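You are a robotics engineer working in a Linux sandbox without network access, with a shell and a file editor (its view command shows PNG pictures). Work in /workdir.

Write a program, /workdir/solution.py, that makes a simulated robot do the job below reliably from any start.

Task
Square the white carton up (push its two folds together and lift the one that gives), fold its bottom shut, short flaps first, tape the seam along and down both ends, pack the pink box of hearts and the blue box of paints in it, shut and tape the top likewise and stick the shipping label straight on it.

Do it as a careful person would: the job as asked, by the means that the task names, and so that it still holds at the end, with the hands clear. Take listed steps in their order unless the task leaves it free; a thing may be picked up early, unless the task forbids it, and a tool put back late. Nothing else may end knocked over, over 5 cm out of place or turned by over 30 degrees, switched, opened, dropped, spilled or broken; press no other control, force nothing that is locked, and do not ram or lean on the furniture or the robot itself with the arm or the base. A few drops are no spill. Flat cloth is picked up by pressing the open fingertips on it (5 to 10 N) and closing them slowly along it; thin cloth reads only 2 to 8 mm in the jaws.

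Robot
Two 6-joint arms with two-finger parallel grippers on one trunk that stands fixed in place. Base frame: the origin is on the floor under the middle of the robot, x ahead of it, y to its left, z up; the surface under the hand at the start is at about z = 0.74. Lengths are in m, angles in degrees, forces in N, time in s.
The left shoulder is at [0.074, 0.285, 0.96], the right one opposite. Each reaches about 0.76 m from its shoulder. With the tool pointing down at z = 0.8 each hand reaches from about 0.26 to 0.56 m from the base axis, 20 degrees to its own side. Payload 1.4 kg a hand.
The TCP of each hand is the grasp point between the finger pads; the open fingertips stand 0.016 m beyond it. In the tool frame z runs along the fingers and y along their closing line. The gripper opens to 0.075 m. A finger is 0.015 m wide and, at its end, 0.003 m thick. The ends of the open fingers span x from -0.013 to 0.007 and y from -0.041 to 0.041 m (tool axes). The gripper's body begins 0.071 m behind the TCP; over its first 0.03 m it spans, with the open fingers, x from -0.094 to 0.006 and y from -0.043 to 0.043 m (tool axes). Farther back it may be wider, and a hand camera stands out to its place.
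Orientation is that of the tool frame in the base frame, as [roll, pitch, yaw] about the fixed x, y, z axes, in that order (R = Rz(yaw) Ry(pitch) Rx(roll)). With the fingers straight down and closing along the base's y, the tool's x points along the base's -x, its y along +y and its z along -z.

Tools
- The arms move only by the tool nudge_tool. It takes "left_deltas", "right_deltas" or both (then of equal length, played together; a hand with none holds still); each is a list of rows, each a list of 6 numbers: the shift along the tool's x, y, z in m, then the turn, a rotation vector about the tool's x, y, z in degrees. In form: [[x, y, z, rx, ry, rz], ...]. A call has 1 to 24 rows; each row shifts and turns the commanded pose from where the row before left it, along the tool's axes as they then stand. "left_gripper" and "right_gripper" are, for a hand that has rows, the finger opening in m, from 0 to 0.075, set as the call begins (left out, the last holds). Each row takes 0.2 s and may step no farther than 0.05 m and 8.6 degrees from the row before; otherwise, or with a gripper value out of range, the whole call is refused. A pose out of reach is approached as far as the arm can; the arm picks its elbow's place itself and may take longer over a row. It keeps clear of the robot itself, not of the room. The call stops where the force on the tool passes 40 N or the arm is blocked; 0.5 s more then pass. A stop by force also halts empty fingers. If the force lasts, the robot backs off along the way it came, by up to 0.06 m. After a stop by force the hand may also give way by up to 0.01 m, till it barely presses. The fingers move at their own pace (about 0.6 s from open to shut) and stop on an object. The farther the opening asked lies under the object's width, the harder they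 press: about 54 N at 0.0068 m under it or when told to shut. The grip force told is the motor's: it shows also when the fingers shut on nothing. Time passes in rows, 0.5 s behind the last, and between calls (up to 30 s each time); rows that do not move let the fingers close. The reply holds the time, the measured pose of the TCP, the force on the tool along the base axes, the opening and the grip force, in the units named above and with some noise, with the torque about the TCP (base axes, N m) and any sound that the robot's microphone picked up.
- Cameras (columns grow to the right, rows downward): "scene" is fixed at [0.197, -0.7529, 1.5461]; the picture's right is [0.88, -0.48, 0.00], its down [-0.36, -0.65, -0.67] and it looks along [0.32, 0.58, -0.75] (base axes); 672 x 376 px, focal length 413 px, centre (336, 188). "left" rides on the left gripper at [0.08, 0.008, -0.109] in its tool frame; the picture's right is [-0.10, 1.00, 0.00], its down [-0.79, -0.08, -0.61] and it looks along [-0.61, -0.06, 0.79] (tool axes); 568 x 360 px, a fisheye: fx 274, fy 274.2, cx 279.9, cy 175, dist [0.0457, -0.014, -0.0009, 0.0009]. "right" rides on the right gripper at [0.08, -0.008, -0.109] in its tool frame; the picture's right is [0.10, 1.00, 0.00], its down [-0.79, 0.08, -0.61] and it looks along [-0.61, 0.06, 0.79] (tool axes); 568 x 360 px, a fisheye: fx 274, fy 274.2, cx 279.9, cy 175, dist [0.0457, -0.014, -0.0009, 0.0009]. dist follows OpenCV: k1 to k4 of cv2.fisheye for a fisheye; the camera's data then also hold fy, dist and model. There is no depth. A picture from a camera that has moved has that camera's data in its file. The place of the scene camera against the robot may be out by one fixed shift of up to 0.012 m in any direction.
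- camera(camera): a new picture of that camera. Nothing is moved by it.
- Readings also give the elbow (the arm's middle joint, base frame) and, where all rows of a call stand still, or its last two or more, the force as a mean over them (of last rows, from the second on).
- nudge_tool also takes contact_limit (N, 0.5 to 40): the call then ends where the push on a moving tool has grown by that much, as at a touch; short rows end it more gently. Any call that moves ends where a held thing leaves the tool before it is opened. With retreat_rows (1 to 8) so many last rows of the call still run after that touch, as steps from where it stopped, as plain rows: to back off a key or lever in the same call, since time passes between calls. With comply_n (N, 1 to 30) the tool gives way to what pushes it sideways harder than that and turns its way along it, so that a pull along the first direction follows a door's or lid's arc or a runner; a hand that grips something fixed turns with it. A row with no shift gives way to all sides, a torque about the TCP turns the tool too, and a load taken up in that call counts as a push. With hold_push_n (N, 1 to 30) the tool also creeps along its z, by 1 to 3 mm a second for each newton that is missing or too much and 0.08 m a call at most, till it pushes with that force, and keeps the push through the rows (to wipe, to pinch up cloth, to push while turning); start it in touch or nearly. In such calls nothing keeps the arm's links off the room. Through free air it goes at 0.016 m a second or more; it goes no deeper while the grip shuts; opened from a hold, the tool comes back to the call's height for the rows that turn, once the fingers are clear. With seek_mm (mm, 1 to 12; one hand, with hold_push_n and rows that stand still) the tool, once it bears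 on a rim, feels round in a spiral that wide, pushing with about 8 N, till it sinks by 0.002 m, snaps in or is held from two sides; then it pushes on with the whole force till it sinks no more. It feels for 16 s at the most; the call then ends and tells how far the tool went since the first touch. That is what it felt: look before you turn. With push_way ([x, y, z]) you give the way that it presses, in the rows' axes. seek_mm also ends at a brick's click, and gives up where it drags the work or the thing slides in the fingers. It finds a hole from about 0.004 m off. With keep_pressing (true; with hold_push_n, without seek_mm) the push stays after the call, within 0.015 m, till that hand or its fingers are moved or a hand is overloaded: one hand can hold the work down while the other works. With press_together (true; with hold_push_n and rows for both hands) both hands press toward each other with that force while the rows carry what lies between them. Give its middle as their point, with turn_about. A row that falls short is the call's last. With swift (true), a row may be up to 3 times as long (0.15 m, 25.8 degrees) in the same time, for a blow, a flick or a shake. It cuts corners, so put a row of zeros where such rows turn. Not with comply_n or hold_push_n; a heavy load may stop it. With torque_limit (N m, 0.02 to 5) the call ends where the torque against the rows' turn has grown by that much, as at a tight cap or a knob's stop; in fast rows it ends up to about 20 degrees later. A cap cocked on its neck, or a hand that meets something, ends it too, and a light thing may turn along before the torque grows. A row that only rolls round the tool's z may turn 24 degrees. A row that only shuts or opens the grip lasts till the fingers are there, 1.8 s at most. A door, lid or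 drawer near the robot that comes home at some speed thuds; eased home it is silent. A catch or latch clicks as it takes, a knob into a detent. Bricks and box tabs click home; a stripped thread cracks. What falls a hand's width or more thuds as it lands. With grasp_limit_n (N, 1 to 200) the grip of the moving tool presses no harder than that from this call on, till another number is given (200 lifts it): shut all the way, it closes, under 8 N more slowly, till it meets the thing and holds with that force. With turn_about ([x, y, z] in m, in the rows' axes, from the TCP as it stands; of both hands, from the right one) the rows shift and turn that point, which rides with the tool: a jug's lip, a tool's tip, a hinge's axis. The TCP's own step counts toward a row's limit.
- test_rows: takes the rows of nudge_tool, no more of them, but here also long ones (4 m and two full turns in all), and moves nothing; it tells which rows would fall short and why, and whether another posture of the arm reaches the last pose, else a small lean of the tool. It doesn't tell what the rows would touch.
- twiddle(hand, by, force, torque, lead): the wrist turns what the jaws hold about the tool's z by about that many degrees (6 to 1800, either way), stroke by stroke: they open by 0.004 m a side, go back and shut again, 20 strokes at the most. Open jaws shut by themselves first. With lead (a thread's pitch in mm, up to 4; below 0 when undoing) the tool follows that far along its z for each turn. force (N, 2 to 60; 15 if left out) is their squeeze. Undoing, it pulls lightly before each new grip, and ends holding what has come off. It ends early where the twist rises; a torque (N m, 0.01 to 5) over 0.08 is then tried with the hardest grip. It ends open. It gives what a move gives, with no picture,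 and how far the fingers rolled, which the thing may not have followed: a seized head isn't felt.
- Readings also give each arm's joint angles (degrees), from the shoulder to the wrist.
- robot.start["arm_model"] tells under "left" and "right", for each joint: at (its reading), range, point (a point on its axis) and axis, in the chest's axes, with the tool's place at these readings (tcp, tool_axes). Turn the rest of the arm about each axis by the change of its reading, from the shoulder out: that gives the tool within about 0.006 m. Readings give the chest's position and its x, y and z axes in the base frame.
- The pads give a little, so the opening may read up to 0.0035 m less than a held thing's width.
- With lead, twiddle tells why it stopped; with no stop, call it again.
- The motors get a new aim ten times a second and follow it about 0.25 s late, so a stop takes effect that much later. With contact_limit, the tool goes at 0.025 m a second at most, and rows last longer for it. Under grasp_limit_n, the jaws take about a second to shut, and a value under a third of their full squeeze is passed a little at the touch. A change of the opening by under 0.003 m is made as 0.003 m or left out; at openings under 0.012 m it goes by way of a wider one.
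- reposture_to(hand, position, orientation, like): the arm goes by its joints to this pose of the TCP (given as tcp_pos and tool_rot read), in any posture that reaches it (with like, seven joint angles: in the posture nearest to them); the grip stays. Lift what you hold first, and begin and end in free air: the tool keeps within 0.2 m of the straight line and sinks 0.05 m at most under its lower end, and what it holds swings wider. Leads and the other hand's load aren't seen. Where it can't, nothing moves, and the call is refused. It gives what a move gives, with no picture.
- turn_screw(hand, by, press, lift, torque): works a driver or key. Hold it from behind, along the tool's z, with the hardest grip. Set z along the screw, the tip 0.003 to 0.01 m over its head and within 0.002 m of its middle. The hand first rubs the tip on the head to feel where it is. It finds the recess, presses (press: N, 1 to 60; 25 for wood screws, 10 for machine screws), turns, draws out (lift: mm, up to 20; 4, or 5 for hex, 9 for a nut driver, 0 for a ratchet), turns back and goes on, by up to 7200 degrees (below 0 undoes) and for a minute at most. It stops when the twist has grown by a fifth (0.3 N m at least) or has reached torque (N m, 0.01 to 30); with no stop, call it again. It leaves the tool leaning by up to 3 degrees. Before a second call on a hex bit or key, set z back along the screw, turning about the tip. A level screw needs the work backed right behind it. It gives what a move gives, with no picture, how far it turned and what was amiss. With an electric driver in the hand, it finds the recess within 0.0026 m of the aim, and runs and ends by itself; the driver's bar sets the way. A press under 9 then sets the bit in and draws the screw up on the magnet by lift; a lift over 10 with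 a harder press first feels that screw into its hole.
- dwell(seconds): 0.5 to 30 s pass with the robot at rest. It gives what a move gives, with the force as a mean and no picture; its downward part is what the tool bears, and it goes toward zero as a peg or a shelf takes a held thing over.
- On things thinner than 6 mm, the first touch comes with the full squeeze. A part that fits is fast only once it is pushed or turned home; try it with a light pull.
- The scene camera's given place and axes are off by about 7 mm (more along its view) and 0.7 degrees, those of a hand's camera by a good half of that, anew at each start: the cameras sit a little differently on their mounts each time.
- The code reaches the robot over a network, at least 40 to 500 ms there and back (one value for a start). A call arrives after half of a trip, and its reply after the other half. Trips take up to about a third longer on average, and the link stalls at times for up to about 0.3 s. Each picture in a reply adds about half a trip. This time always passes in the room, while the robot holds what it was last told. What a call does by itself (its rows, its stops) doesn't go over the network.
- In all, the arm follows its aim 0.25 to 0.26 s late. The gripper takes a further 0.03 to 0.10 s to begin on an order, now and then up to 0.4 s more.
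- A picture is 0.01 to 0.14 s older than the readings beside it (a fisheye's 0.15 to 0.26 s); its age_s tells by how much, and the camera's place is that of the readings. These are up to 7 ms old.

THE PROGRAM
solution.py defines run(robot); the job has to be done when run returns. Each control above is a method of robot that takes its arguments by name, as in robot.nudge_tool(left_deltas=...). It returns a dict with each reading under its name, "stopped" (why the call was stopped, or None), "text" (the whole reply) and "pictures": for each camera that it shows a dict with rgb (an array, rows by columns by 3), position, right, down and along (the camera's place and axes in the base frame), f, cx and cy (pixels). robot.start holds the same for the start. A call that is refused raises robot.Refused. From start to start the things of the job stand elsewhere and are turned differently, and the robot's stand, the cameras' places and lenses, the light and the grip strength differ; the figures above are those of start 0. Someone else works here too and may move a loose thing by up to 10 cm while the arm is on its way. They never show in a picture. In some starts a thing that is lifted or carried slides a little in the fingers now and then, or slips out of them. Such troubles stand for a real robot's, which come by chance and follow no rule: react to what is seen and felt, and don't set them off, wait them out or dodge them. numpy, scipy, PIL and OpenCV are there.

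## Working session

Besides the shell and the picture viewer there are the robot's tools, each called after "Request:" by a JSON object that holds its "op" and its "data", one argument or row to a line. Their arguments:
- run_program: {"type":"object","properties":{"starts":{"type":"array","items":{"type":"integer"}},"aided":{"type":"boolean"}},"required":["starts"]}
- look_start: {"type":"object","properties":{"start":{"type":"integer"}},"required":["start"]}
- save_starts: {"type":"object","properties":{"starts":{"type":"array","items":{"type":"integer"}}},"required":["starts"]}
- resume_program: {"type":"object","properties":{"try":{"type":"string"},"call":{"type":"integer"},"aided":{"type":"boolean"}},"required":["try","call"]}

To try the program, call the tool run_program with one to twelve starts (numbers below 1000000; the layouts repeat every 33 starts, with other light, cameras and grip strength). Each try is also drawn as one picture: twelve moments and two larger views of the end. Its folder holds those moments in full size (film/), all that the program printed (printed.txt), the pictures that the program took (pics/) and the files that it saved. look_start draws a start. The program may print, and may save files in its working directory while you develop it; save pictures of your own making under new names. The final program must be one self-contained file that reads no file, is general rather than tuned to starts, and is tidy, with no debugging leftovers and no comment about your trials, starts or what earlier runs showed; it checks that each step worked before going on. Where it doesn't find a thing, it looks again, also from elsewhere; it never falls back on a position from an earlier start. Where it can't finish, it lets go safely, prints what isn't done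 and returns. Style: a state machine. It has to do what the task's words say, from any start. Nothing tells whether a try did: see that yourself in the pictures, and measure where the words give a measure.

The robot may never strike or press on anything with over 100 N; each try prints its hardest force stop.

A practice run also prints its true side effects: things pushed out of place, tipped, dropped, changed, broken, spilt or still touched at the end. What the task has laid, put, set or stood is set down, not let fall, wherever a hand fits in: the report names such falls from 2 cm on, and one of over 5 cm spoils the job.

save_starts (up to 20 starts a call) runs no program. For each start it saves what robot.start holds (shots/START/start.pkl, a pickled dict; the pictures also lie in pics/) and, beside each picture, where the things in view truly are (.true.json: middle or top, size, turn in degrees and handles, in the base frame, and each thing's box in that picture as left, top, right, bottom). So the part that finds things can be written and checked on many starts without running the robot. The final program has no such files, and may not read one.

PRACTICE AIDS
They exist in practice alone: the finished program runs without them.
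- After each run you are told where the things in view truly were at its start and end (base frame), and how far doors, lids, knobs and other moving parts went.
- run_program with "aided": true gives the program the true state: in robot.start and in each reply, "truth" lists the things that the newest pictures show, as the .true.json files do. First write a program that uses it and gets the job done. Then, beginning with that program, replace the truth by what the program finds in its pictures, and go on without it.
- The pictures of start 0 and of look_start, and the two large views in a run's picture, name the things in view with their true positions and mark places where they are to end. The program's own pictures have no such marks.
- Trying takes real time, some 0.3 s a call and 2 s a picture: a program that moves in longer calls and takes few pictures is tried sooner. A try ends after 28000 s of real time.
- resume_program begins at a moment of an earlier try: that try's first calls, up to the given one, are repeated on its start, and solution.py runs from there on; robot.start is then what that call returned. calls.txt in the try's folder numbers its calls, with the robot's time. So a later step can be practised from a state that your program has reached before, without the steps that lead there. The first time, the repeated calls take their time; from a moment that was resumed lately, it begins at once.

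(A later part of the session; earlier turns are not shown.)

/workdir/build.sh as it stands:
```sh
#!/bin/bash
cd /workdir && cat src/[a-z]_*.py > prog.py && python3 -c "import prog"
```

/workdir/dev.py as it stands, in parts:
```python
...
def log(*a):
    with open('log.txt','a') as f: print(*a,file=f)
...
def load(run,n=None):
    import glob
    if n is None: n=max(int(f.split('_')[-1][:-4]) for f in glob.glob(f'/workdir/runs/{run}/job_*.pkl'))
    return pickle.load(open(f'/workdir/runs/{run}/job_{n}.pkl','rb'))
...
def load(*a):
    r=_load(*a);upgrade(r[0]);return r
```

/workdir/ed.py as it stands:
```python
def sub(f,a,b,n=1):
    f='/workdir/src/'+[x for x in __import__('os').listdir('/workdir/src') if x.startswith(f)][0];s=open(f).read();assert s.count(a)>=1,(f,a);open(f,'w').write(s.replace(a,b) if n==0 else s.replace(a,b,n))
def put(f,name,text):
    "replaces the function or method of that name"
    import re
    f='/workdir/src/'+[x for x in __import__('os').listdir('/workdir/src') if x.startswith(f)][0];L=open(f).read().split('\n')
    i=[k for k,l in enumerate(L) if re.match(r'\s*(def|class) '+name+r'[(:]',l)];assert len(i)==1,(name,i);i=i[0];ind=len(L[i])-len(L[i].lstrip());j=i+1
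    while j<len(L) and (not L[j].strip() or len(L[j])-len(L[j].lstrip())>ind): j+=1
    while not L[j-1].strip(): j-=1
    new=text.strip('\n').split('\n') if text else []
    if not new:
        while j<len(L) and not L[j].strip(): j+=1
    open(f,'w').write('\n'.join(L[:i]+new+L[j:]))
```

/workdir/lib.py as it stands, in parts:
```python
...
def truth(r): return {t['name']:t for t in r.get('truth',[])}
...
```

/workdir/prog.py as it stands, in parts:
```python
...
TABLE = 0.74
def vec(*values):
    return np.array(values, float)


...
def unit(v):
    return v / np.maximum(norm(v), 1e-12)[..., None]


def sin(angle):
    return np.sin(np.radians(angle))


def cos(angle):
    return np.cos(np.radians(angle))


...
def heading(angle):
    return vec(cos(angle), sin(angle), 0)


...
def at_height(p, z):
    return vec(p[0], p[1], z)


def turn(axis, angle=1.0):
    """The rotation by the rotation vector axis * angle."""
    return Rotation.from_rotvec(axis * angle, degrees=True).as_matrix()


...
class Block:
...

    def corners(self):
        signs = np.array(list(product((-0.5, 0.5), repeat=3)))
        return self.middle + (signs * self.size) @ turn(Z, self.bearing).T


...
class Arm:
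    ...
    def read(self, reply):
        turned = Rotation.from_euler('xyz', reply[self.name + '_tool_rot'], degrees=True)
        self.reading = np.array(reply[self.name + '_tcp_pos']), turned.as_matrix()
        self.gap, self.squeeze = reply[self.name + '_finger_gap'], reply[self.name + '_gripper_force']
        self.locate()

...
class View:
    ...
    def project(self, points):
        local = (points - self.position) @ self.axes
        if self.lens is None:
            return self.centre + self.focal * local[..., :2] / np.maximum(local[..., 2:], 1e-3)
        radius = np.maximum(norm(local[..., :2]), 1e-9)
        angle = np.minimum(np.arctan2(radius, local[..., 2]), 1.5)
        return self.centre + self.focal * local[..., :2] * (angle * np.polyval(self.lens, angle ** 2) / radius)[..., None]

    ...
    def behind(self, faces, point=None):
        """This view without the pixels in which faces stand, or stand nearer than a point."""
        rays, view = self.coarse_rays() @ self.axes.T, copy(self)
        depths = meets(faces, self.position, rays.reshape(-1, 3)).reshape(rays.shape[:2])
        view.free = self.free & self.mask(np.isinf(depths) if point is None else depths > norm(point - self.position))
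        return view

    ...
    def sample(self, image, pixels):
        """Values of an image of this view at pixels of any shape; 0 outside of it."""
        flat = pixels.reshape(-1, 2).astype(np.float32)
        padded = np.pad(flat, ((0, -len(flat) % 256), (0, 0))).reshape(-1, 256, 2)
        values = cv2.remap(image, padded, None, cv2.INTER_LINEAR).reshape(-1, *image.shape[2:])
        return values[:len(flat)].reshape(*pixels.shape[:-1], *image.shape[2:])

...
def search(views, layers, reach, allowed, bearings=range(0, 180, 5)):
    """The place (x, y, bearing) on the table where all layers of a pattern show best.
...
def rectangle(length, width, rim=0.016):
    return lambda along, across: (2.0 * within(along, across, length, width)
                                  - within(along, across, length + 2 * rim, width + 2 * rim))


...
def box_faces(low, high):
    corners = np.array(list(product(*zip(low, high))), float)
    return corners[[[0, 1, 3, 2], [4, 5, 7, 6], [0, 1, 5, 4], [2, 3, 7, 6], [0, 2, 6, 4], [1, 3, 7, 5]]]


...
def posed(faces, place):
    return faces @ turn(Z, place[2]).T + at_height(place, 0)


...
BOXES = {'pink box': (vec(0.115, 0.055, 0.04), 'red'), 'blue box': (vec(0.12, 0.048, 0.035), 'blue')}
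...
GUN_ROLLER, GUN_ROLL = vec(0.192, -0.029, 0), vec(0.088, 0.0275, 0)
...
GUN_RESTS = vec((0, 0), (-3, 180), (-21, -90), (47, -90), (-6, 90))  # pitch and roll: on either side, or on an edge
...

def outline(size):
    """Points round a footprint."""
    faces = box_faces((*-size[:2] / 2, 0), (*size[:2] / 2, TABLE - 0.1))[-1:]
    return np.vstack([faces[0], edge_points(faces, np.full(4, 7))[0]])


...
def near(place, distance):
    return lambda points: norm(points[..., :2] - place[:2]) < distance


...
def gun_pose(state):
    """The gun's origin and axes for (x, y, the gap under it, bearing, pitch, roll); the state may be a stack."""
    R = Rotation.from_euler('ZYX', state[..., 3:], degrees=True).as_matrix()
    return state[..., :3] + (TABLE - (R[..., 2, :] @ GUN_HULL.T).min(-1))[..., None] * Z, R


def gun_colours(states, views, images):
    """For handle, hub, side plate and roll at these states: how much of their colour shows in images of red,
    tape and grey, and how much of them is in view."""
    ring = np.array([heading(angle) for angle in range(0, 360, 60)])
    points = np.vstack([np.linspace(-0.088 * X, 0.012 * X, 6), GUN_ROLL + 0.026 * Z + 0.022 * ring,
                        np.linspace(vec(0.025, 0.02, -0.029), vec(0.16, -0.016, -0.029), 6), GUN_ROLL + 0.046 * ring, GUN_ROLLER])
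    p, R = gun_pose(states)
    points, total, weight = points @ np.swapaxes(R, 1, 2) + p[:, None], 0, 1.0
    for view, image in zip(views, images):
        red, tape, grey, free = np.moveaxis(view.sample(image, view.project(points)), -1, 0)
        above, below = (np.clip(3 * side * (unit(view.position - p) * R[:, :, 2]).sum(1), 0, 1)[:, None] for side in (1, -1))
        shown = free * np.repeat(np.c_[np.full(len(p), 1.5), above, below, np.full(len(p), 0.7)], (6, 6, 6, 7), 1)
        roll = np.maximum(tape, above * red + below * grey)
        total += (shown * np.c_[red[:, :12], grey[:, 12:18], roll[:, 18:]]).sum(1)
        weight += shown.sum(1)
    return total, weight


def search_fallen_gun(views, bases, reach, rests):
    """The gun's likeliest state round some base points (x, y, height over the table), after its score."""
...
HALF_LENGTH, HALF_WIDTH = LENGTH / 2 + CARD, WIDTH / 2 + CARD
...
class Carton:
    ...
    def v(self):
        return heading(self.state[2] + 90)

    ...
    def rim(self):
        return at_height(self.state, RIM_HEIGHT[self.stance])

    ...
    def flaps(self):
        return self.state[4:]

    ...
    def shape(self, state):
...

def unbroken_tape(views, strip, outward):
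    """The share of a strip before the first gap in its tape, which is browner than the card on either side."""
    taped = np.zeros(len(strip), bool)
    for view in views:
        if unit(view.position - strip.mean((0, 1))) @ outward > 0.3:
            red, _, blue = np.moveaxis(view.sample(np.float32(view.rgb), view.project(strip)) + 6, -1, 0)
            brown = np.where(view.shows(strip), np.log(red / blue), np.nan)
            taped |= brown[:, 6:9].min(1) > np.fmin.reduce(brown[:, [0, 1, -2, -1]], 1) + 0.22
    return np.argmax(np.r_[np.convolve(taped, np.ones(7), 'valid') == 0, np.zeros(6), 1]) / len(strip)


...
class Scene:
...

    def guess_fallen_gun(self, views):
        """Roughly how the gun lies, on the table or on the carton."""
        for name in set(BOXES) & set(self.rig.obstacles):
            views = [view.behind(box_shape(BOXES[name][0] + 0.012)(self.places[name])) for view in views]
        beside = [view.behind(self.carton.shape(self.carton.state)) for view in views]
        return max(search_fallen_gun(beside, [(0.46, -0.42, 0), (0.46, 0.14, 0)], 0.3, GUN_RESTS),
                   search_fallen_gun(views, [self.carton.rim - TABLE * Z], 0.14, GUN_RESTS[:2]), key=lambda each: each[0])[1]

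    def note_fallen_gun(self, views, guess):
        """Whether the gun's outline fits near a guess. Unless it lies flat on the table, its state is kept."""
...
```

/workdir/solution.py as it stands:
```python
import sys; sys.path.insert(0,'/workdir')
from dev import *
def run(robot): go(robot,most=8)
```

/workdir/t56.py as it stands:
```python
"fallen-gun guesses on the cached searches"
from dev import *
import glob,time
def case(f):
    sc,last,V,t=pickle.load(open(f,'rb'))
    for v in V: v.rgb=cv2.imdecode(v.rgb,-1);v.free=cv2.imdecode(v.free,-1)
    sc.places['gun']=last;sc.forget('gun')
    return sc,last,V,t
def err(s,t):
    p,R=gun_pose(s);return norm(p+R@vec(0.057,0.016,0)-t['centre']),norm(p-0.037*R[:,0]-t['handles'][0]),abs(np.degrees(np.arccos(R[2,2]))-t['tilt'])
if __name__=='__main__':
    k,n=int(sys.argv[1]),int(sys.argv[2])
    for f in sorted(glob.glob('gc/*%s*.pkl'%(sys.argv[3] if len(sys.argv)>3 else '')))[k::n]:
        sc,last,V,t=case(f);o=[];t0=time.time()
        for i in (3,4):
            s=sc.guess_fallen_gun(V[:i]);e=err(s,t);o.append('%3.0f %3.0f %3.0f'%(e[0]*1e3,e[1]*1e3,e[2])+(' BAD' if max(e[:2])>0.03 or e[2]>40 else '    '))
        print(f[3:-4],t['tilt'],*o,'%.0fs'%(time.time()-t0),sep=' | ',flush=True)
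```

View /workdir/v/a.png

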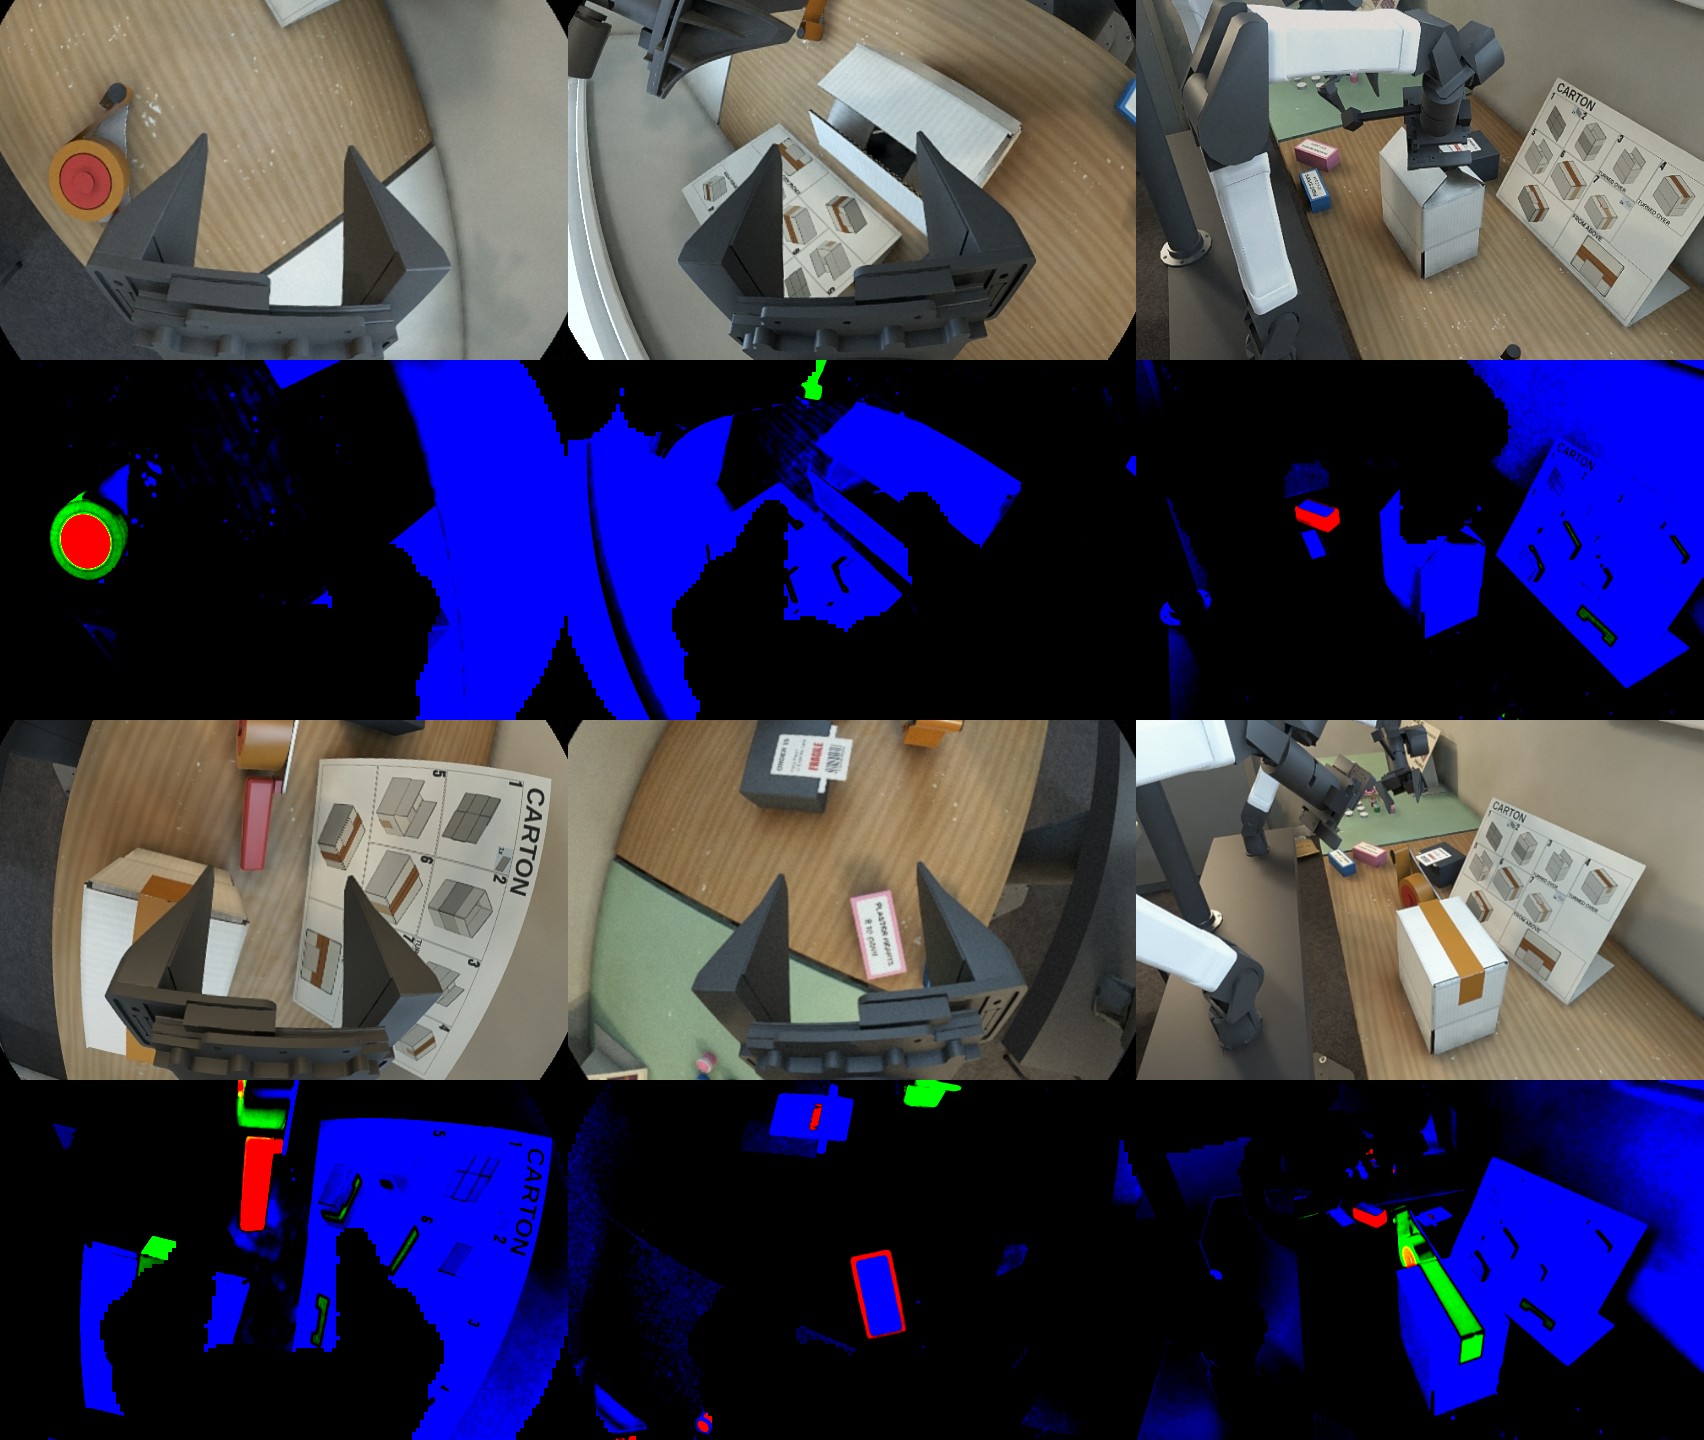

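```bash
cd /workdir && python3 - <<'E'
from ed import *
put('e','gun_colours','''
def gun_colours(states, views, images):
    """For handle, hub, side plate and roll at these states: how much of their colour shows in images of red,
    tape and grey, and how much of them is in view. Tape and grey are common, so they count only along with red."""
    ring = np.array([heading(angle) for angle in range(0, 360, 60)])
    points = np.vstack([np.linspace(-0.088 * X, 0.012 * X, 6), GUN_ROLL + 0.026 * Z + 0.022 * ring,
                        np.linspace(vec(0.025, 0.02, -0.029), vec(0.16, -0.016, -0.029), 6), GUN_ROLL + 0.046 * ring, GUN_ROLLER])
    p, R = gun_pose(states)
    points, reds, others, weight = points @ np.swapaxes(R, 1, 2) + p[:, None], 0, 0, 1.0
    for view, image in zip(views, images):
        red, tape, grey, free = np.moveaxis(view.sample(image, view.project(points)), -1, 0)
        above, below = (np.clip(3 * side * (unit(view.position - p) * R[:, :, 2]).sum(1), 0, 1)[:, None] for side in (1, -1))
        shown = free * np.repeat(np.c_[np.full(len(p), 1.5), above, below, np.full(len(p), 0.7)], (6, 6, 6, 7), 1)
        roll = np.maximum(tape, above * red + below * grey)
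        reds += (shown * red)[:, :12].sum(1)
        others += (shown[:, 12:] * np.c_[grey[:, 12:18], roll[:, 18:]]).sum(1)
        weight += shown.sum(1)
    return reds + np.minimum(others, 1.5 * reds), weight
''')
sub('a','''    def corners(self):
        signs = np.array(list(product((-0.5, 0.5), repeat=3)))
        return self.middle + (signs * self.size) @ turn(Z, self.bearing).T
''','''    def corners(self):
        signs = np.array(list(product((-0.5, 0.5), repeat=3)))
        return self.middle + (signs * self.size) @ turn(Z, self.bearing).T
''')
put('g','guess_fallen_gun','''
    def guess_fallen_gun(self, views):
        """Roughly how the gun lies, on the table or on the carton."""
        for name in {*BOXES, 'leaflet'} & set(self.rig.obstacles):
            views = [view.behind(block_faces(self.rig.obstacles[name], 0.006 * (name in BOXES))) for view in views]
        beside = [view.behind(self.carton.shape(self.carton.state)) for view in views]
        return max(search_fallen_gun(beside, [(0.46, -0.42, 0), (0.46, 0.14, 0)], 0.3, GUN_RESTS),
                   search_fallen_gun(views, [self.carton.rim - TABLE * Z], 0.14, GUN_RESTS[:2]), key=lambda each: each[0])[1]
''')
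sub('e','''def outline(size):''','''def block_faces(block, margin):
    """The faces of the part of a block that stands above the table."""
    half = block.size / 2 + margin
    return posed(box_faces(at_height(-half, TABLE), at_height(half, block.middle[2] + half[2])), at_height(block.middle, block.bearing))


def outline(size):''')
E
grep -n "corners()" src/*; ./build.sh; export OMP_NUM_THREADS=1; (python3 t56.py 0 2 > /tmp/a0 & python3 t56.py 1 2 > /tmp/a1; wait); sort /tmp/a0 /tmp/a1 | awk '{printf "%s%s", $0, (NR%2?"   ##   ":"\n")}'
```

```text
103_50_284 | 0 |  15  15   1     |  17  17   1     | 8s   ##   103_50_329 | 0 |  16  16   0     |  14  15   2     | 8s
103_52_569 | 0 | 106 134  90 BAD |  14  16   0     | 9s   ##   103_56_316 | 0 |   3   5   0     |   3   4   1     | 9s
103_58_354 | 0 |  18  17   2     |  16  17   2     | 9s   ##   103_58_538 | 176 |  26  16   8     |  26  17  10     | 9s
103_59_494 | 90 |  23  22   0     |  22  22   1     | 9s   ##   103_60_318 | 0 |  18  19   1     |  15  15   0     | 9s
103_60_662 | 0 |   7   9   0     |  10  10   0     | 8s   ##   103_61_502 | 0 |  12  15   1     |  10  13   0     | 8s
103_61_537 | 0 |   9   9   1     |   9   9   1     | 8s   ##   103_61_615 | 176 |  20  12   5     |  23  13   8     | 8s
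103_62_518 | 176 |  22  13   7     |  21  14   5     | 9s   ##   103_63_276 | 0 |  11  10   0     |   9  10   1     | 9s
103_63_342 | 0 |   9   8   0     |   5   6   0     | 8s   ##   103_63_381 | 90 |   7   6   0     |   8   9   2     | 8s
103_63_407 | 90 |  15  13   5     |  21  13   5     | 8s   ##   103_63_432 | 90 |  13  10   0     |   8   4   1     | 8s
103_63_463 | 0 |   7   7   1     |   7   6   0     | 8s   ##   103_64_253 | 0 | 100 145  79 BAD |   7   9   0     | 8s
103_65_298 | 10 |   8  12   6     |   6  10   6     | 8s   ##   103_65_337 | 0 |  13  13   0     |  14  14   1     | 8s
106_67_251 | 0 |  22  71  90 BAD |  12  13   0     | 9s   ##   106_70_249 | 0 | 106 118 173 BAD |   4   4   1     | 9s
106_70_285 | 0 |  11  11   0     |  13  13   0     | 9s   ##   106_72_573 | 0 |   9  14   2     |   6   9   1     | 9s
106_74_545 | 90 |   8  10   6     |   8  10   4     | 9s   ##   106_74_589 | 90 |   4   3   0     |   4   4   0     | 9s
106_74_620 | 0 |   6   5   1     |   6   6   0     | 8s   ##   106_78_432 | 90 |  16  18   0     |  15  18   0     | 8s
```

```bash
cd /workdir && sed -n 1,244p src/i_opening.py
```

```text
# ---------------------------------------------------------------- opening and moving the carton

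SHEET_PRESS = 7
FRONT_CORNER = vec(-0.013, 0, 0.016)  # of the fingertips
SPAN = WIDTH + CARD / 2
LYING_CLAMP = (50, 15, -15)


def in_step(*poses):
    """Ways for both hands, from poses of both."""
    return {name: [pose[name] for pose in poses] for name in SIDES}


def clamp(side, middle, u, dip, splay, roll, out=0.0, force=0.0):
    """A shut hand points at its end wall, splayed toward a direction that dips below the horizontal."""
    inward, toward = side * u, cos(dip) * np.cross(Z, u) - sin(dip) * Z
    R = frame(cos(splay) * inward + sin(splay) * toward, toward) @ turn(Z, -side * roll)
    return Aim(middle - (HALF_LENGTH + out) * inward, R, force=force * (inward + 0.05 * Z))


class Handling:
    """Slides, opens, stands up and turns over the carton."""

    def __init__(self, scene):
        self.scene, self.rig = scene, scene.rig
        self.left, self.right = self.rig.left, self.rig.right

    def sheet_lies_well(self, slack=0.0):
        off = self.scene.places['sheet'] - self.scene.sheet_goal()
        return (np.abs(off + 0.01 * X) < vec(0.02, 0.025, 6) + slack * vec(1, 1, 200)).all()

    def closing_place(self, stance):
        """Where both arms can fold and tape; nearer the robot, that is farther to the right."""
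        x = self.scene.depth_of_work(vec(0.22, 0.16), -0.08, max(0.445, self.scene.front + 0.085))
        return vec(x, 0.35 * (x - 0.45) - (0.078 if stance == 'upright' else 0.06), 90 * (x - 0.45) - 86.5)

    def turning_place(self):
        return vec(self.scene.depth_of_work(vec(0.22, 0.26), 0, max(0.43, self.scene.front + 0.11)), 0, -90)

    def packing_place(self):
        return vec(max(0.38, self.scene.front + 0.065), 0.02, -90)

    def presses(self, arm, points):
        """Fingertips on the sheet at these points, as upright as the arm's reach allows, or None."""
        for lean in (5, 11, 17, 22):
            aims = [Aim(point, arm.leaning(point, lean)) for point in points]
            room = self.rig.room(arm.spheres(np.array([arm.solve(aim)[0] for aim in aims]), 0), self.rig.obstacles).min()
            if arm.margin(*aims, aims[0].by(0.03 * Z)) > 8 and room > 0.027 and \
                    min(point[0] for point in points) > self.scene.front + 0.02:
                return aims
        return None

    def stroke(self, start, end):
        """Ways for the hands that take the sheet from one place to another; one hand cannot turn it."""
        places = np.linspace(start, end, 4)

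        def way(arm, offset):
            return self.presses(arm, [at_height(place, TABLE + 0.009) + turn(Z, place[2] - start[2]) @ offset
                                      for place in places])

        across = 0.09 * heading(90 - (end[2] - start[2]) / 2)
        ways = {name: way(arm, arm.side * across) for name, arm in self.rig.arms.items()}
        if all(ways.values()):
            return ways
        for lead, (name, arm) in product((0, 0.04, 0.08), self.rig.arms.items()) if end[2] == start[2] else ():
            aims = way(arm, lead * unit((end - start) * LEVEL))
            if aims:
                return {name: aims}
        return None

    def next_stroke(self, goal):
        start = self.scene.places['sheet']
        points = outline(SHEET)

        def cost(end):
            way = np.array([posed(points, place) for place in np.linspace(start, end, 7)])
            room = self.scene.room(way, ['sheet']).min(1)
            return (abs(wrap(end[2] - goal[2])) / 100 + norm((end - goal)[:2])
                    + 30 * np.maximum(min(0.012, room[0]) - room, 0).max())

        turning = np.clip(wrap(goal[2] - start[2]), -45, 45)
        ends = [vec(goal[0] + dx, goal[1] + dy, start[2] + share * turning) for dx, dy, share in
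                product(np.arange(-0.06, 0.07, 0.03), np.arange(-0.12, 0.07, 0.03), (1, 0.5, 0))]
        for end in sorted(ends, key=cost):
            ways = self.stroke(start, end)
            if ways:
                return ways, end
        raise Setback('the flat carton is out of reach')

    def slide_sheet(self, goal):
        rig = self.rig

        def hover():
            ways, end = self.next_stroke(goal)
            rig.travel(**{name: ways[name][0].by(0.03 * Z) if name in ways else rest(name) for name in SIDES},
                       jaws=dict.fromkeys(SIDES, 0))
            return ways, end

        (ways, end), _ = self.scene.approach('sheet', hover, 0.015, rig.arms.values())
        rig.move(**{name: way[0].by(0.01 * Z) for name, way in ways.items()})
        rig.move(**{name: way[0].pushing(-SHEET_PRESS * Z) for name, way in ways.items()}, gain=0)
        rig.move(**{name: [aim.pushing(2 * unit(aim.p - way[0].p) - SHEET_PRESS * Z, Z) for aim in way[1:]]
                    for name, way in ways.items()}, times=3, step=0.015)
        rig.move(**{name: rig.arms[name].here().by(0.06 * Z) for name in ways}, free=True)
        self.scene.note('sheet', end)
        self.scene.find('sheet', rig.arms.values())

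    def stop(self, carton, tilt, out):
        """The left fingertips on the table beside the left fold."""
        return Aim(at_height(carton.at(-HALF_LENGTH - out), TABLE + 0.002), tool(carton.state[2], tilt, -90))

    def set_down(self, **aims):
        """Sets fingertips straight down on the table; gives where they stand."""
        self.rig.move(**{name: aim.by(0.007 * Z) for name, aim in aims.items()}, times=2)
        self.rig.move(**aims, gain=0)
        self.rig.move(**{name: aim.pushing(-3 * Z) for name, aim in aims.items()}, gain=0)
        return [self.rig.arms[name].here(aim.at) for name, aim in aims.items()]

    def hover_over_folds(self):
        if not self.sheet_lies_well(0.01):
            raise Setback('the flat carton has moved')
        place, tilt = self.scene.places['sheet'], 22
        tube = Carton('lying', np.r_[place - (WIDTH / 2) * heading(place[2]), 25, ALL_UP])
        stop = self.stop(tube, 38, 0.007)
        poke = Aim(at_height(tube.at(HALF_LENGTH + WIDTH + 0.012), TABLE + 0.02 * sin(tilt)),
                   tool(place[2] + 180, tilt), FRONT_CORNER)
        self.rig.travel(stop.by(0.04 * Z), poke.by(0.04 * Z), jaws={'left': 0, 'right': 0.06})
        return tube, stop, poke

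    def lift_fold(self):
        """Pushes the two folds together and lifts the right one. Gives the tube as it is to be expected."""
        rig = self.rig
        (tube, stop, poke), _ = self.scene.approach('sheet', self.hover_over_folds, 0.004, rig.arms.values())
        u, (stop, poke) = tube.u, self.set_down(left=stop, right=poke)
        rig.move(right=poke.by(0.001 * Z), gain=0)
        rig.move(stop.pushing(-3 * Z), poke.by(0.001 * Z - 0.02 * u).pushing(-2 * u), gain=0.3, step=0.01)
        rig.move(stop.pushing(5 * u - 3 * Z), self.right.aim.pushing(-8 * u, u), gain=0.3, times=2)
        hinge = self.right.point(FRONT_CORNER) - SPAN * u
        self.scene.forget('sheet')
        self.scene.note_carton(tube)
        for angle, push in ((3, 10), (5, 14), (7, 18), (11, 19), (18, 17), (28, 12), (42, 7), (58, 4), (76, 2.5)):
            outward, onward = cos(angle) * u + sin(angle) * Z, cos(angle) * Z - sin(angle) * u
            rig.move(stop.pushing(max(push * cos(angle) - 2, 0) * u - 3 * Z),
                     Aim(hinge + SPAN * outward, poke.R, poke.at, 0.7 * onward - push * outward, outward),
                     gain=0.4, step=0.012, angle=3)
        rig.move(stop, [replace(poke, p=hinge + radius * (cos(angle) * u + sin(angle) * Z))
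                        for angle, radius in ((58, SPAN), (40, SPAN + 0.01), (32, SPAN + 0.05))], free=True)
        rig.move(left=stop.by(0.03 * Z - 0.02 * u), free=True)
        return tube

    def over_bend(self, tube):
        """Leans the tube over so far that it springs back square. The right jaws straddle its upper corner."""
        rig, u, start = self.rig, tube.u, tube.state[3]
        hinge, gap, tilt = at_height(tube.at(HALF_LENGTH - CARD / 2), TABLE + CARD / 2), 0.05, 30

        def corner(angle, out=0.0, press=0.0):
            behind = gap * (cos(tilt) + sin(tilt) * cos(max(angle, 60)) / sin(max(angle, 60)))
            p = hinge + SPAN * (cos(angle) * u + sin(angle) * Z) + (CARD / 2 + out - behind) * u
            return Aim(p + (0.006 * (press == 0) + out) * Z, tool(tube.state[2] + 180, tilt, 90), TIP + gap / 2 * Y,
                       -press * Z)

        stop = self.stop(tube, 50, 0.006)
        rig.travel(stop.by(0.04 * Z - 0.02 * u), corner(start, 0.035), jaws={'left': 0, 'right': gap})
        stop = self.set_down(left=stop)[0].pushing(-3 * Z)
        rig.move(right=corner(start, 0.008))
        for angles in np.array_split(np.linspace(start, 108, 12), 3):
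            rig.move(right=[corner(angle) for angle in angles], gain=0.5, step=0.015)
        rig.move(right=corner(110, press=3), gain=0.3)
        rig.move(left=[stop.pushing(ZERO).by(up * Z - out * u) for up, out in ((0.006, 0.012), (0.09, 0.125))], free=True)
        for angle in (120, 130, 137):
            rig.move(right=corner(angle, press=3), gain=0.4, step=0.012)
        rig.move(right=[corner(angle) for angle in (125, 110, 95, 80)] + [corner(76, 0.04)], free=True, step=0.02)
        return replace(tube, state=np.r_[tube.state[:3], 84, ALL_UP])

    def suited(self, arm, middles, axes, poses):
        """Poses of the clamp, changed as little as an arm needs on a way; they turn the carton just as far."""
        def changed(first_dip, last_dip, splay, roll):
            dips = np.linspace(first_dip, last_dip, len(poses))
            return poses + np.c_[dips, np.full(len(poses), splay), roll - dips]

        def cost(change):
            aims = [clamp(arm.side, middles[k], axes[k], *pose) for k, pose in enumerate(changed(*change))
                    if k in (0, 1, len(poses) // 2, len(poses) - 2, len(poses) - 1)]
            room = self.rig.room(arm.spheres(np.array([arm.solve(aim)[0] for aim in aims]), 0), ['carton']).min()
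            return max(11 - arm.margin(*aims), 0) / 4 + 100 * max(0.008 - room, 0) + norm(change / reach) / 2

        reach = vec(35, 35, 4, 50)
        poses = changed(*refine(cost, np.zeros(4), -reach, reach, self.rig.random)[0])
        if arm.margin(*(clamp(arm.side, *place, *pose) for *place, pose in zip(middles, axes, poses))) < -5:
            raise Setback('the carton is out of reach')
        return poses

    def tumble(self, carton, grasp, poses, goal, height, lift):
        """Lifts the carton by its end walls, turns it through poses of the clamp, and sets it down as the goal."""
        rig, landing, last = self.rig, at_height(goal.state, height), len(poses) + 1
        shares = np.r_[0, np.linspace(0, 1, len(poses)), 1][:, None]
        middles, axes = grasp + shares * (landing - grasp), unit(carton.u + shares * (goal.u - carton.u))
        middles[1:last, 2] = height + lift
        poses = {name: self.suited(arm, middles, axes, np.vstack([poses[0], poses, poses[-1]]))
                 for name, arm in rig.arms.items()}

        def both(k, out, force=0.0, up=0.0, splay=0.0):
            return {name: clamp(side, middles[k] + up * Z, axes[k], *poses[name][k] + splay * Y, out, force)
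                    for name, side in SIDES.items()}

        rig.travel(**both(0, 0.025, up=0.01, splay=10), jaws=dict.fromkeys(SIDES, 0))
        rig.move(**both(0, 0.01), times=2)
        for force in (3, 7):
            rig.move(**both(0, 0, force), gain=0)
        out = norm(self.left.point() - self.right.point()) / 2 - HALF_LENGTH
        if abs(out) > 0.012:
            raise Setback('the carton is not between the hands')
        self.scene.carton_to_be = goal
        rig.move(**both(1, out, 7), gain=0, step=0.015)
        for first in range(2, last, 5):
            rig.move(**in_step(*(both(k, out, 7) for k in range(first, min(first + 5, last)))), gain=0, step=0.015)
        for up in (0.012, -0.008):
            rig.move(**both(last, out, 7, up), gain=0, step=0.015)
        rig.move(**both(last, 0.01), free=True)
        rig.move(**in_step(both(last, 0.03), both(last, 0.05, up=0.03, splay=12)), free=True)
        self.scene.carton_to_be = carton
        self.scene.note_carton(goal)
        return goal

    def stand_up(self, tube):
        """Stands the lying tube on its top flaps, which point away from the robot."""
        place = self.closing_place('bottom up')
        if place[0] > self.turning_place()[0] + 0.02:
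            place = self.turning_place() - 0.04 * Y
        return self.tumble(tube, at_height(tube.at(HALF_WIDTH * cos(tube.state[3])), TABLE + HALF_WIDTH),
                           np.linspace(LYING_CLAMP, (65, 15, 61), 11), Carton('bottom up', np.r_[place, tube.state[3:]]),
                           TABLE + SHEET[1] / 2 + 0.002, 0.042)

    def turn_over(self, carton):
        return self.tumble(carton, carton.at(0, 0, -0.07), np.linspace((37, 15, 10), (70, 15, 153), 21),
                           Carton('upright', np.r_[self.packing_place(), 90, ALL_UP]), TABLE + 0.073, 0.082)

    def shift(self, carton, place):
        lying = carton.stance == 'lying'
        grasp = carton.at(0, 0, -HALF_WIDTH if lying else -0.03)
        return self.tumble(carton, grasp, np.full((2, 3), LYING_CLAMP if lying else (65, 15, 95)),
                           replace(carton, state=np.r_[place, carton.state[3:]]), grasp[2], 0.014)
```

```bash
cd /workdir && python3 - <<'E'
from ed import *
put('a','corners','')
sub('f','''def unbroken_tape(''','''def search_carton(views, carton):
    """The carton at the place round its last one where it shows best."""
    layers = [('white', z, rectangle(2 * HALF_LENGTH, 2 * HALF_WIDTH, 0.03)) for z in (TABLE + 0.02, carton.rim[2] - 0.02)]
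    place = search(views, layers, 0.17, near(carton.state, 0.3), range(-175, -4, 5))
    return replace(carton, state=np.r_[place, carton.state[3:]])


def unbroken_tape(''')
E
./build.sh; cat > t57.py <<'E'
"global carton search on the logged stock-takings"
from dev import *
import re,time
for run in sys.argv[1:]:
    L=open(f'runs/{run}/log.txt').read().split('\n');A=views(run);n0=None;cs=[]
    for l in L:
        m=re.match(r'== #(\d+) \S+ (\S+)',l)
        if m:
            if n0 is not None and len(pics)>=3: cs.append((n0,pics[:3]))
            n0=int(m[1]) if m[2]=='recover' else None;pics=[]
        elif ' pic ' in l and 'take_stock' in l: pics.append(int(l.split()[0][1:]))
    for a,p in cs[:3]:
        sc=load(run,a)[0].scene;V=[v for v in A if v.n in p]
        if sc.carton is None or sc.carton.stance=='lying': continue
        t=[v.truth['white carton'] for v in V if 'white carton' in v.truth][-1];t0=time.time()
        W=[v.behind(block_faces(sc.rig.obstacles['leaflet'],0)) for v in V]
        o=[(search_carton(U,sc.carton).state[:3]-vec(t['centre'][0]-0.075*sin(-t['yaw']),t['centre'][1]-0.075*cos(t['yaw']),t['yaw']))*vec(1e3,1e3,1) for U in (V,W)]
        print(run,a,sc.carton.stance,sc.carton.flaps.round(),*(x.round() for x in o),'%.1f'%(time.time()-t0),flush=True)
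E
python3 t57.py 106_start78 106_start71 106_start67 106_start70 106_start72 106_start74 103_start61 103_start63 103_start65 103_start58
```

```text
106_start78 346 bottom up [88. 88. 47. 49.] [143. -27.  63.] [143. -27.  63.] 0.9
106_start78 363 bottom up [88. 88. 47. 49.] [146. -18.  58.] [146. -42.  78.] 0.9
106_start78 380 bottom up [88. 88. 47. 49.] [92. -3. -2.] [89. -6.  3.] 0.8
106_start71 445 upright [52. 57.  0.  2.] [-11. -19.   9.] [ -8. -22.   9.] 0.9
106_start71 503 upright [ 58.  30.  26. -18.] [  1. -25.  -6.] [  4. -25.  -6.] 0.8
106_start67 251 bottom up [85. 86. 45. 49.] [133.  -3.   3.] [127.  -6.  -7.] 0.8
106_start67 280 bottom up [86. 85. 52. 49.] [142.   3.   3.] [121.   9.  18.] 0.8
106_start67 307 bottom up [88. 87. 52. 57.] [139.   6.  18.] [121.  -6. -17.] 0.8
106_start70 249 bottom up [88. 87. 47. 50.] [175. -71. -83.] [163. -53. -78.] 0.8
106_start70 285 bottom up [87. 90. 52. 51.] [154. -92.   2.] [154. -92.   2.] 0.9
106_start70 321 bottom up [87. 76. 52. 54.] [169. -41. -58.] [154. -32. -13.] 0.8
106_start72 408 upright [-2. -2.  0.  1.] [-31. -17.   3.] [-31. -17.   3.] 0.8
106_start72 573 upright [88. 88. 48. 46.] [ 9. -1.  0.] [ 9. -1.  0.] 0.9
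106_start72 608 upright [86. 80. 51. 48.] [ 24.  38. -85.] [ 24.  38. -85.] 0.8
106_start74 545 upright [90. 90. 88. 88.] [ 12. -13.   0.] [ 12. -13.   0.] 0.8
106_start74 566 upright [91. 90. 90. 91.] [18. -4.  0.] [18. -4.  0.] 0.8
106_start74 589 upright [89. 90. 86. 87.] [24. -4.  0.] [24. -4.  0.] 0.8
103_start61 502 upright [86. 87. 46. 48.] [-24. -20.  20.] [-24. -20.  20.] 0.8
103_start61 537 upright [88. 88. 52. 54.] [  9.  19. -90.] [  9.  19. -90.] 0.8
103_start61 615 upright [85. 86. 52. 53.] [  21. -293.   62.] [  21. -293.   62.] 0.8
103_start63 276 bottom up [79. 88. 47. 47.] [143. -12.   2.] [143. -12.   2.] 0.8
103_start63 312 bottom up [87. 88. 53. 50.] [134. -24.  12.] [134. -24.  12.] 0.8
103_start63 342 bottom up [88. 88. 52. 52.] [138.  -5.   4.] [141.  -5.   4.] 0.8
103_start65 298 bottom up [86. 79. 45. 49.] [147. -45.  82.] [162. -39. -88.] 0.9
103_start65 337 bottom up [91. 91. 87. 91.] [132.  -6.   2.] [ 330. -132.    2.] 0.9
103_start65 372 bottom up [90. 90. 85. 88.] [177. -51. -88.] [177. -51. -88.] 0.9
103_start58 287 bottom up [88. 87. 46. 50.] [172. -58.  82.] [145.  -4.  12.] 0.8
103_start58 354 bottom up [87. 89. 52. 52.] [137.   6.   0.] [146.  -3.   0.] 0.8
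103_start58 389 bottom up [90. 91. 93. 88.] [176. -33. -80.] [173. -45. -90.] 0.8
```

```bash
cd /workdir && cat > t57.py <<'E'
"global carton search on the logged stock-takings"
from dev import *
import re,time
C=[]
for run in sys.argv[1:]:
    L=open(f'runs/{run}/log.txt').read().split('\n');A=views(run);n0=None;cs=[]
    for l in L:
        m=re.match(r'== #(\d+) \S+ (\S+)',l)
        if m:
            if n0 is not None and len(pics)>=3: cs.append((n0,pics[:3]))
            n0=int(m[1]) if m[2]=='recover' else None;pics=[]
        elif ' pic ' in l and 'take_stock' in l: pics.append(int(l.split()[0][1:]))
    for a,p in cs[:3]:
        sc=load(run,a)[0].scene;V=[v for v in A if v.n in p]
        if sc.carton is None or sc.carton.stance=='lying': continue
        t=[v.truth['white carton'] for v in V if 'white carton' in v.truth][-1];s=0.072*(1 if sc.carton.stance=='upright' else -1)
        C.append((f'{run} {a}',sc,V,vec(*(vec(*t['centre'])-s*heading(t['yaw']+90))[:2],t['yaw'])))
pickle.dump(C,open('/tmp/cc.pkl','wb'))
E
python3 t57.py 106_start78 106_start71 106_start67 106_start70 106_start72 106_start74 103_start61 103_start63 103_start65 103_start58
cat > t58.py <<'E'
from dev import *
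import prog
C=pickle.load(open('/tmp/cc.pkl','rb'))
_l=prog.likeness
prog.likeness=lambda v,c: np.maximum(_l(v,'white'),_l(v,'tape')) if c=='wt' else _l(v,c)
L,W=2*HALF_LENGTH,2*HALF_WIDTH
def s(V,c,col,rim,zs):
    layers=[(col,z,rectangle(L,W,rim)) for z in np.linspace(TABLE+0.005,c.rim[2],zs)]
    return search(V,layers,0.17,near(c.state,0.3),range(-120,-59,10))
for name,sc,V,t in C:
    M=[v.behind(block_faces(sc.rig.obstacles['leaflet'],0)) for v in V];c=sc.carton
    print(name,c.stance[:2],*('%4.0f %4.0f %3.0f |'%tuple((s(U,c,*o)-t)*vec(1e3,1e3,1)) for U,o in((V,('wt',0.03,2)),(M,('wt',0.03,2)),(M,('wt',0,2)),(M,('wt',0,3)),(M,('white',0,3)),(V,('wt',0.015,3)))),flush=True)
E
python3 t58.py
```

```text
106_start78 346 bo  -10  -93 -32 |   -1    6  -2 |  -16  -93 -32 |  -10  -81 -32 |  -19  -93 -32 |   -7  -93 -32 |
106_start78 363 bo  -22   -6  -2 |   -1   -6  -2 |   -1  -21  -2 |   -4  -33   8 |   -7  -33   8 |  -25   -9 -12 |
106_start78 380 bo   71  318  28 |   -4    3  -2 |   -1   -9  -2 |   -4  -21  -2 |  -10  -15   8 |  -64   -6  -2 |
106_start71 445 up  -20  -13   9 |  -20  -13   9 |    7  -13 -11 |    4  -16 -11 |    4  -16 -11 |  -17  -28  -1 |
106_start71 503 up  -11  -28  -1 |   -8  -28  -1 |    1  -10 -11 |   -2  -16  -1 |    1  -13  -1 |  -11  -28  -1 |
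106_start67 251 bo  -29   -3  -2 |  -26   -3  -2 |   -5   -3   8 |   -2   -3   8 |   -2   -3   8 |  -23  -12   8 |
106_start67 280 bo  -11   -3  -2 |  -26    0 -22 |   -2   -3  -2 |   -2   -3  -2 |   -2   -3  -2 |  -29   -3  -2 |
106_start67 307 bo  -14   -6  -2 |   -8    3   8 |   -2    3   8 |    1    0   8 |    1    0   8 |  -23  -15 -12 |
106_start70 249 bo  -11  -94 -13 |    7  -79 -33 |  106 -283   7 |   25  -88  17 |   25  -88  17 |    7  -58 -33 |
106_start70 285 bo   10  -91   7 |   10  -91   7 |    4  -88  -3 |    4  -88  -3 |    4  -88  -3 |    1  -88   7 |
106_start70 321 bo   -2   -4  -3 |    4    2   7 |    4   -4   7 |   10   -7   7 |   10   -7   7 |   16  -76 -33 |
106_start72 408 up  -40  -23   3 |  -40  -23   3 |   29  145  -7 |   35  202 -27 |   41  214 -27 |  -37  -23  -7 |
106_start72 573 up    6   -1   0 |    6   -1   0 |    9   -1   0 |    6   -1   0 |    6   -1   0 |  -15   -1   0 |
106_start72 608 up    6    2   0 |    6    2   0 |    9    2   0 |    9   -7   0 |    9   -7   0 |  -45    5   0 |
106_start74 545 up    9   -8  -5 |    9   -8  -5 |   12   -8  -5 |   15   -8  -5 |   15  -23   5 |    6   -5  -5 |
106_start74 566 up    9   -5  -5 |    9   -5  -5 |   12   -5  -5 |   18   -5  -5 |   15   -5   5 |   -0   -5  -5 |
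106_start74 589 up   12   -8  -5 |   12   -8  -5 |   12   -8  -5 |   18   -5   5 |   15   -8   5 |    6   -8   5 |
103_start61 502 up  -12    0   5 |  -12    0   5 |   -0  -42  -5 |    3  -42  -5 |    3  -39  -5 |  -21  -24  15 |
103_start61 537 up  -24    0   5 |  -24    0   5 |    6  -42   5 |    6  -39   5 |    6  -36   5 |  -15  -36  15 |
103_start61 615 up   -3   -5  -3 |   -3   -5  -3 |    3   -2  -3 |    6   -5  -3 |   33 -293  27 |   -6   -5  -3 |
103_start63 276 bo  -13  -17  -3 |  -10  -17  -3 |   -1  -11   7 |    2  -14   7 |    2  -14   7 |  -19  -20   7 |
103_start63 312 bo  -16  -35  27 |  -13  -38  27 |    5   -5   7 |    5  -11   7 |    5  -11   7 |  -16  -35  17 |
103_start63 342 bo  -18  -24  14 |  -15  -24  14 |   -3  -12   4 |    0  -18   4 |    0  -18   4 |  -18  -30  14 |
103_start65 298 bo   99  220 -33 |   99  220 -33 |  111 -239  27 |  111 -239  27 |  111 -239  27 |  -12   -8   7 |
103_start65 337 bo   -9  -11   7 |   -9  -11   7 |  165 -164  17 |  162 -167  27 |  162 -167  27 |  -12   -2   7 |
103_start65 372 bo   87    4  17 |   87  -20 -13 |   99 -116 -13 |   96 -104 -13 |   99 -116 -13 |  198  187  27 |
103_start58 287 bo   -5  -15  17 |   -2   -9   7 |   10   -6   7 |    7  -12  -3 |    7  -12  -3 |  -11  -18  17 |
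103_start58 354 bo    2    2   5 |   -1   -1  -5 |    5    2   5 |   41  -10 -35 |   41  -10 -35 |  -10    2   5 |
103_start58 389 bo   86   -1 -15 |   44  -19 -35 |   44   -7 -35 |   50   -1 -35 |   50    2 -35 |  -10  -58 -35 |
```

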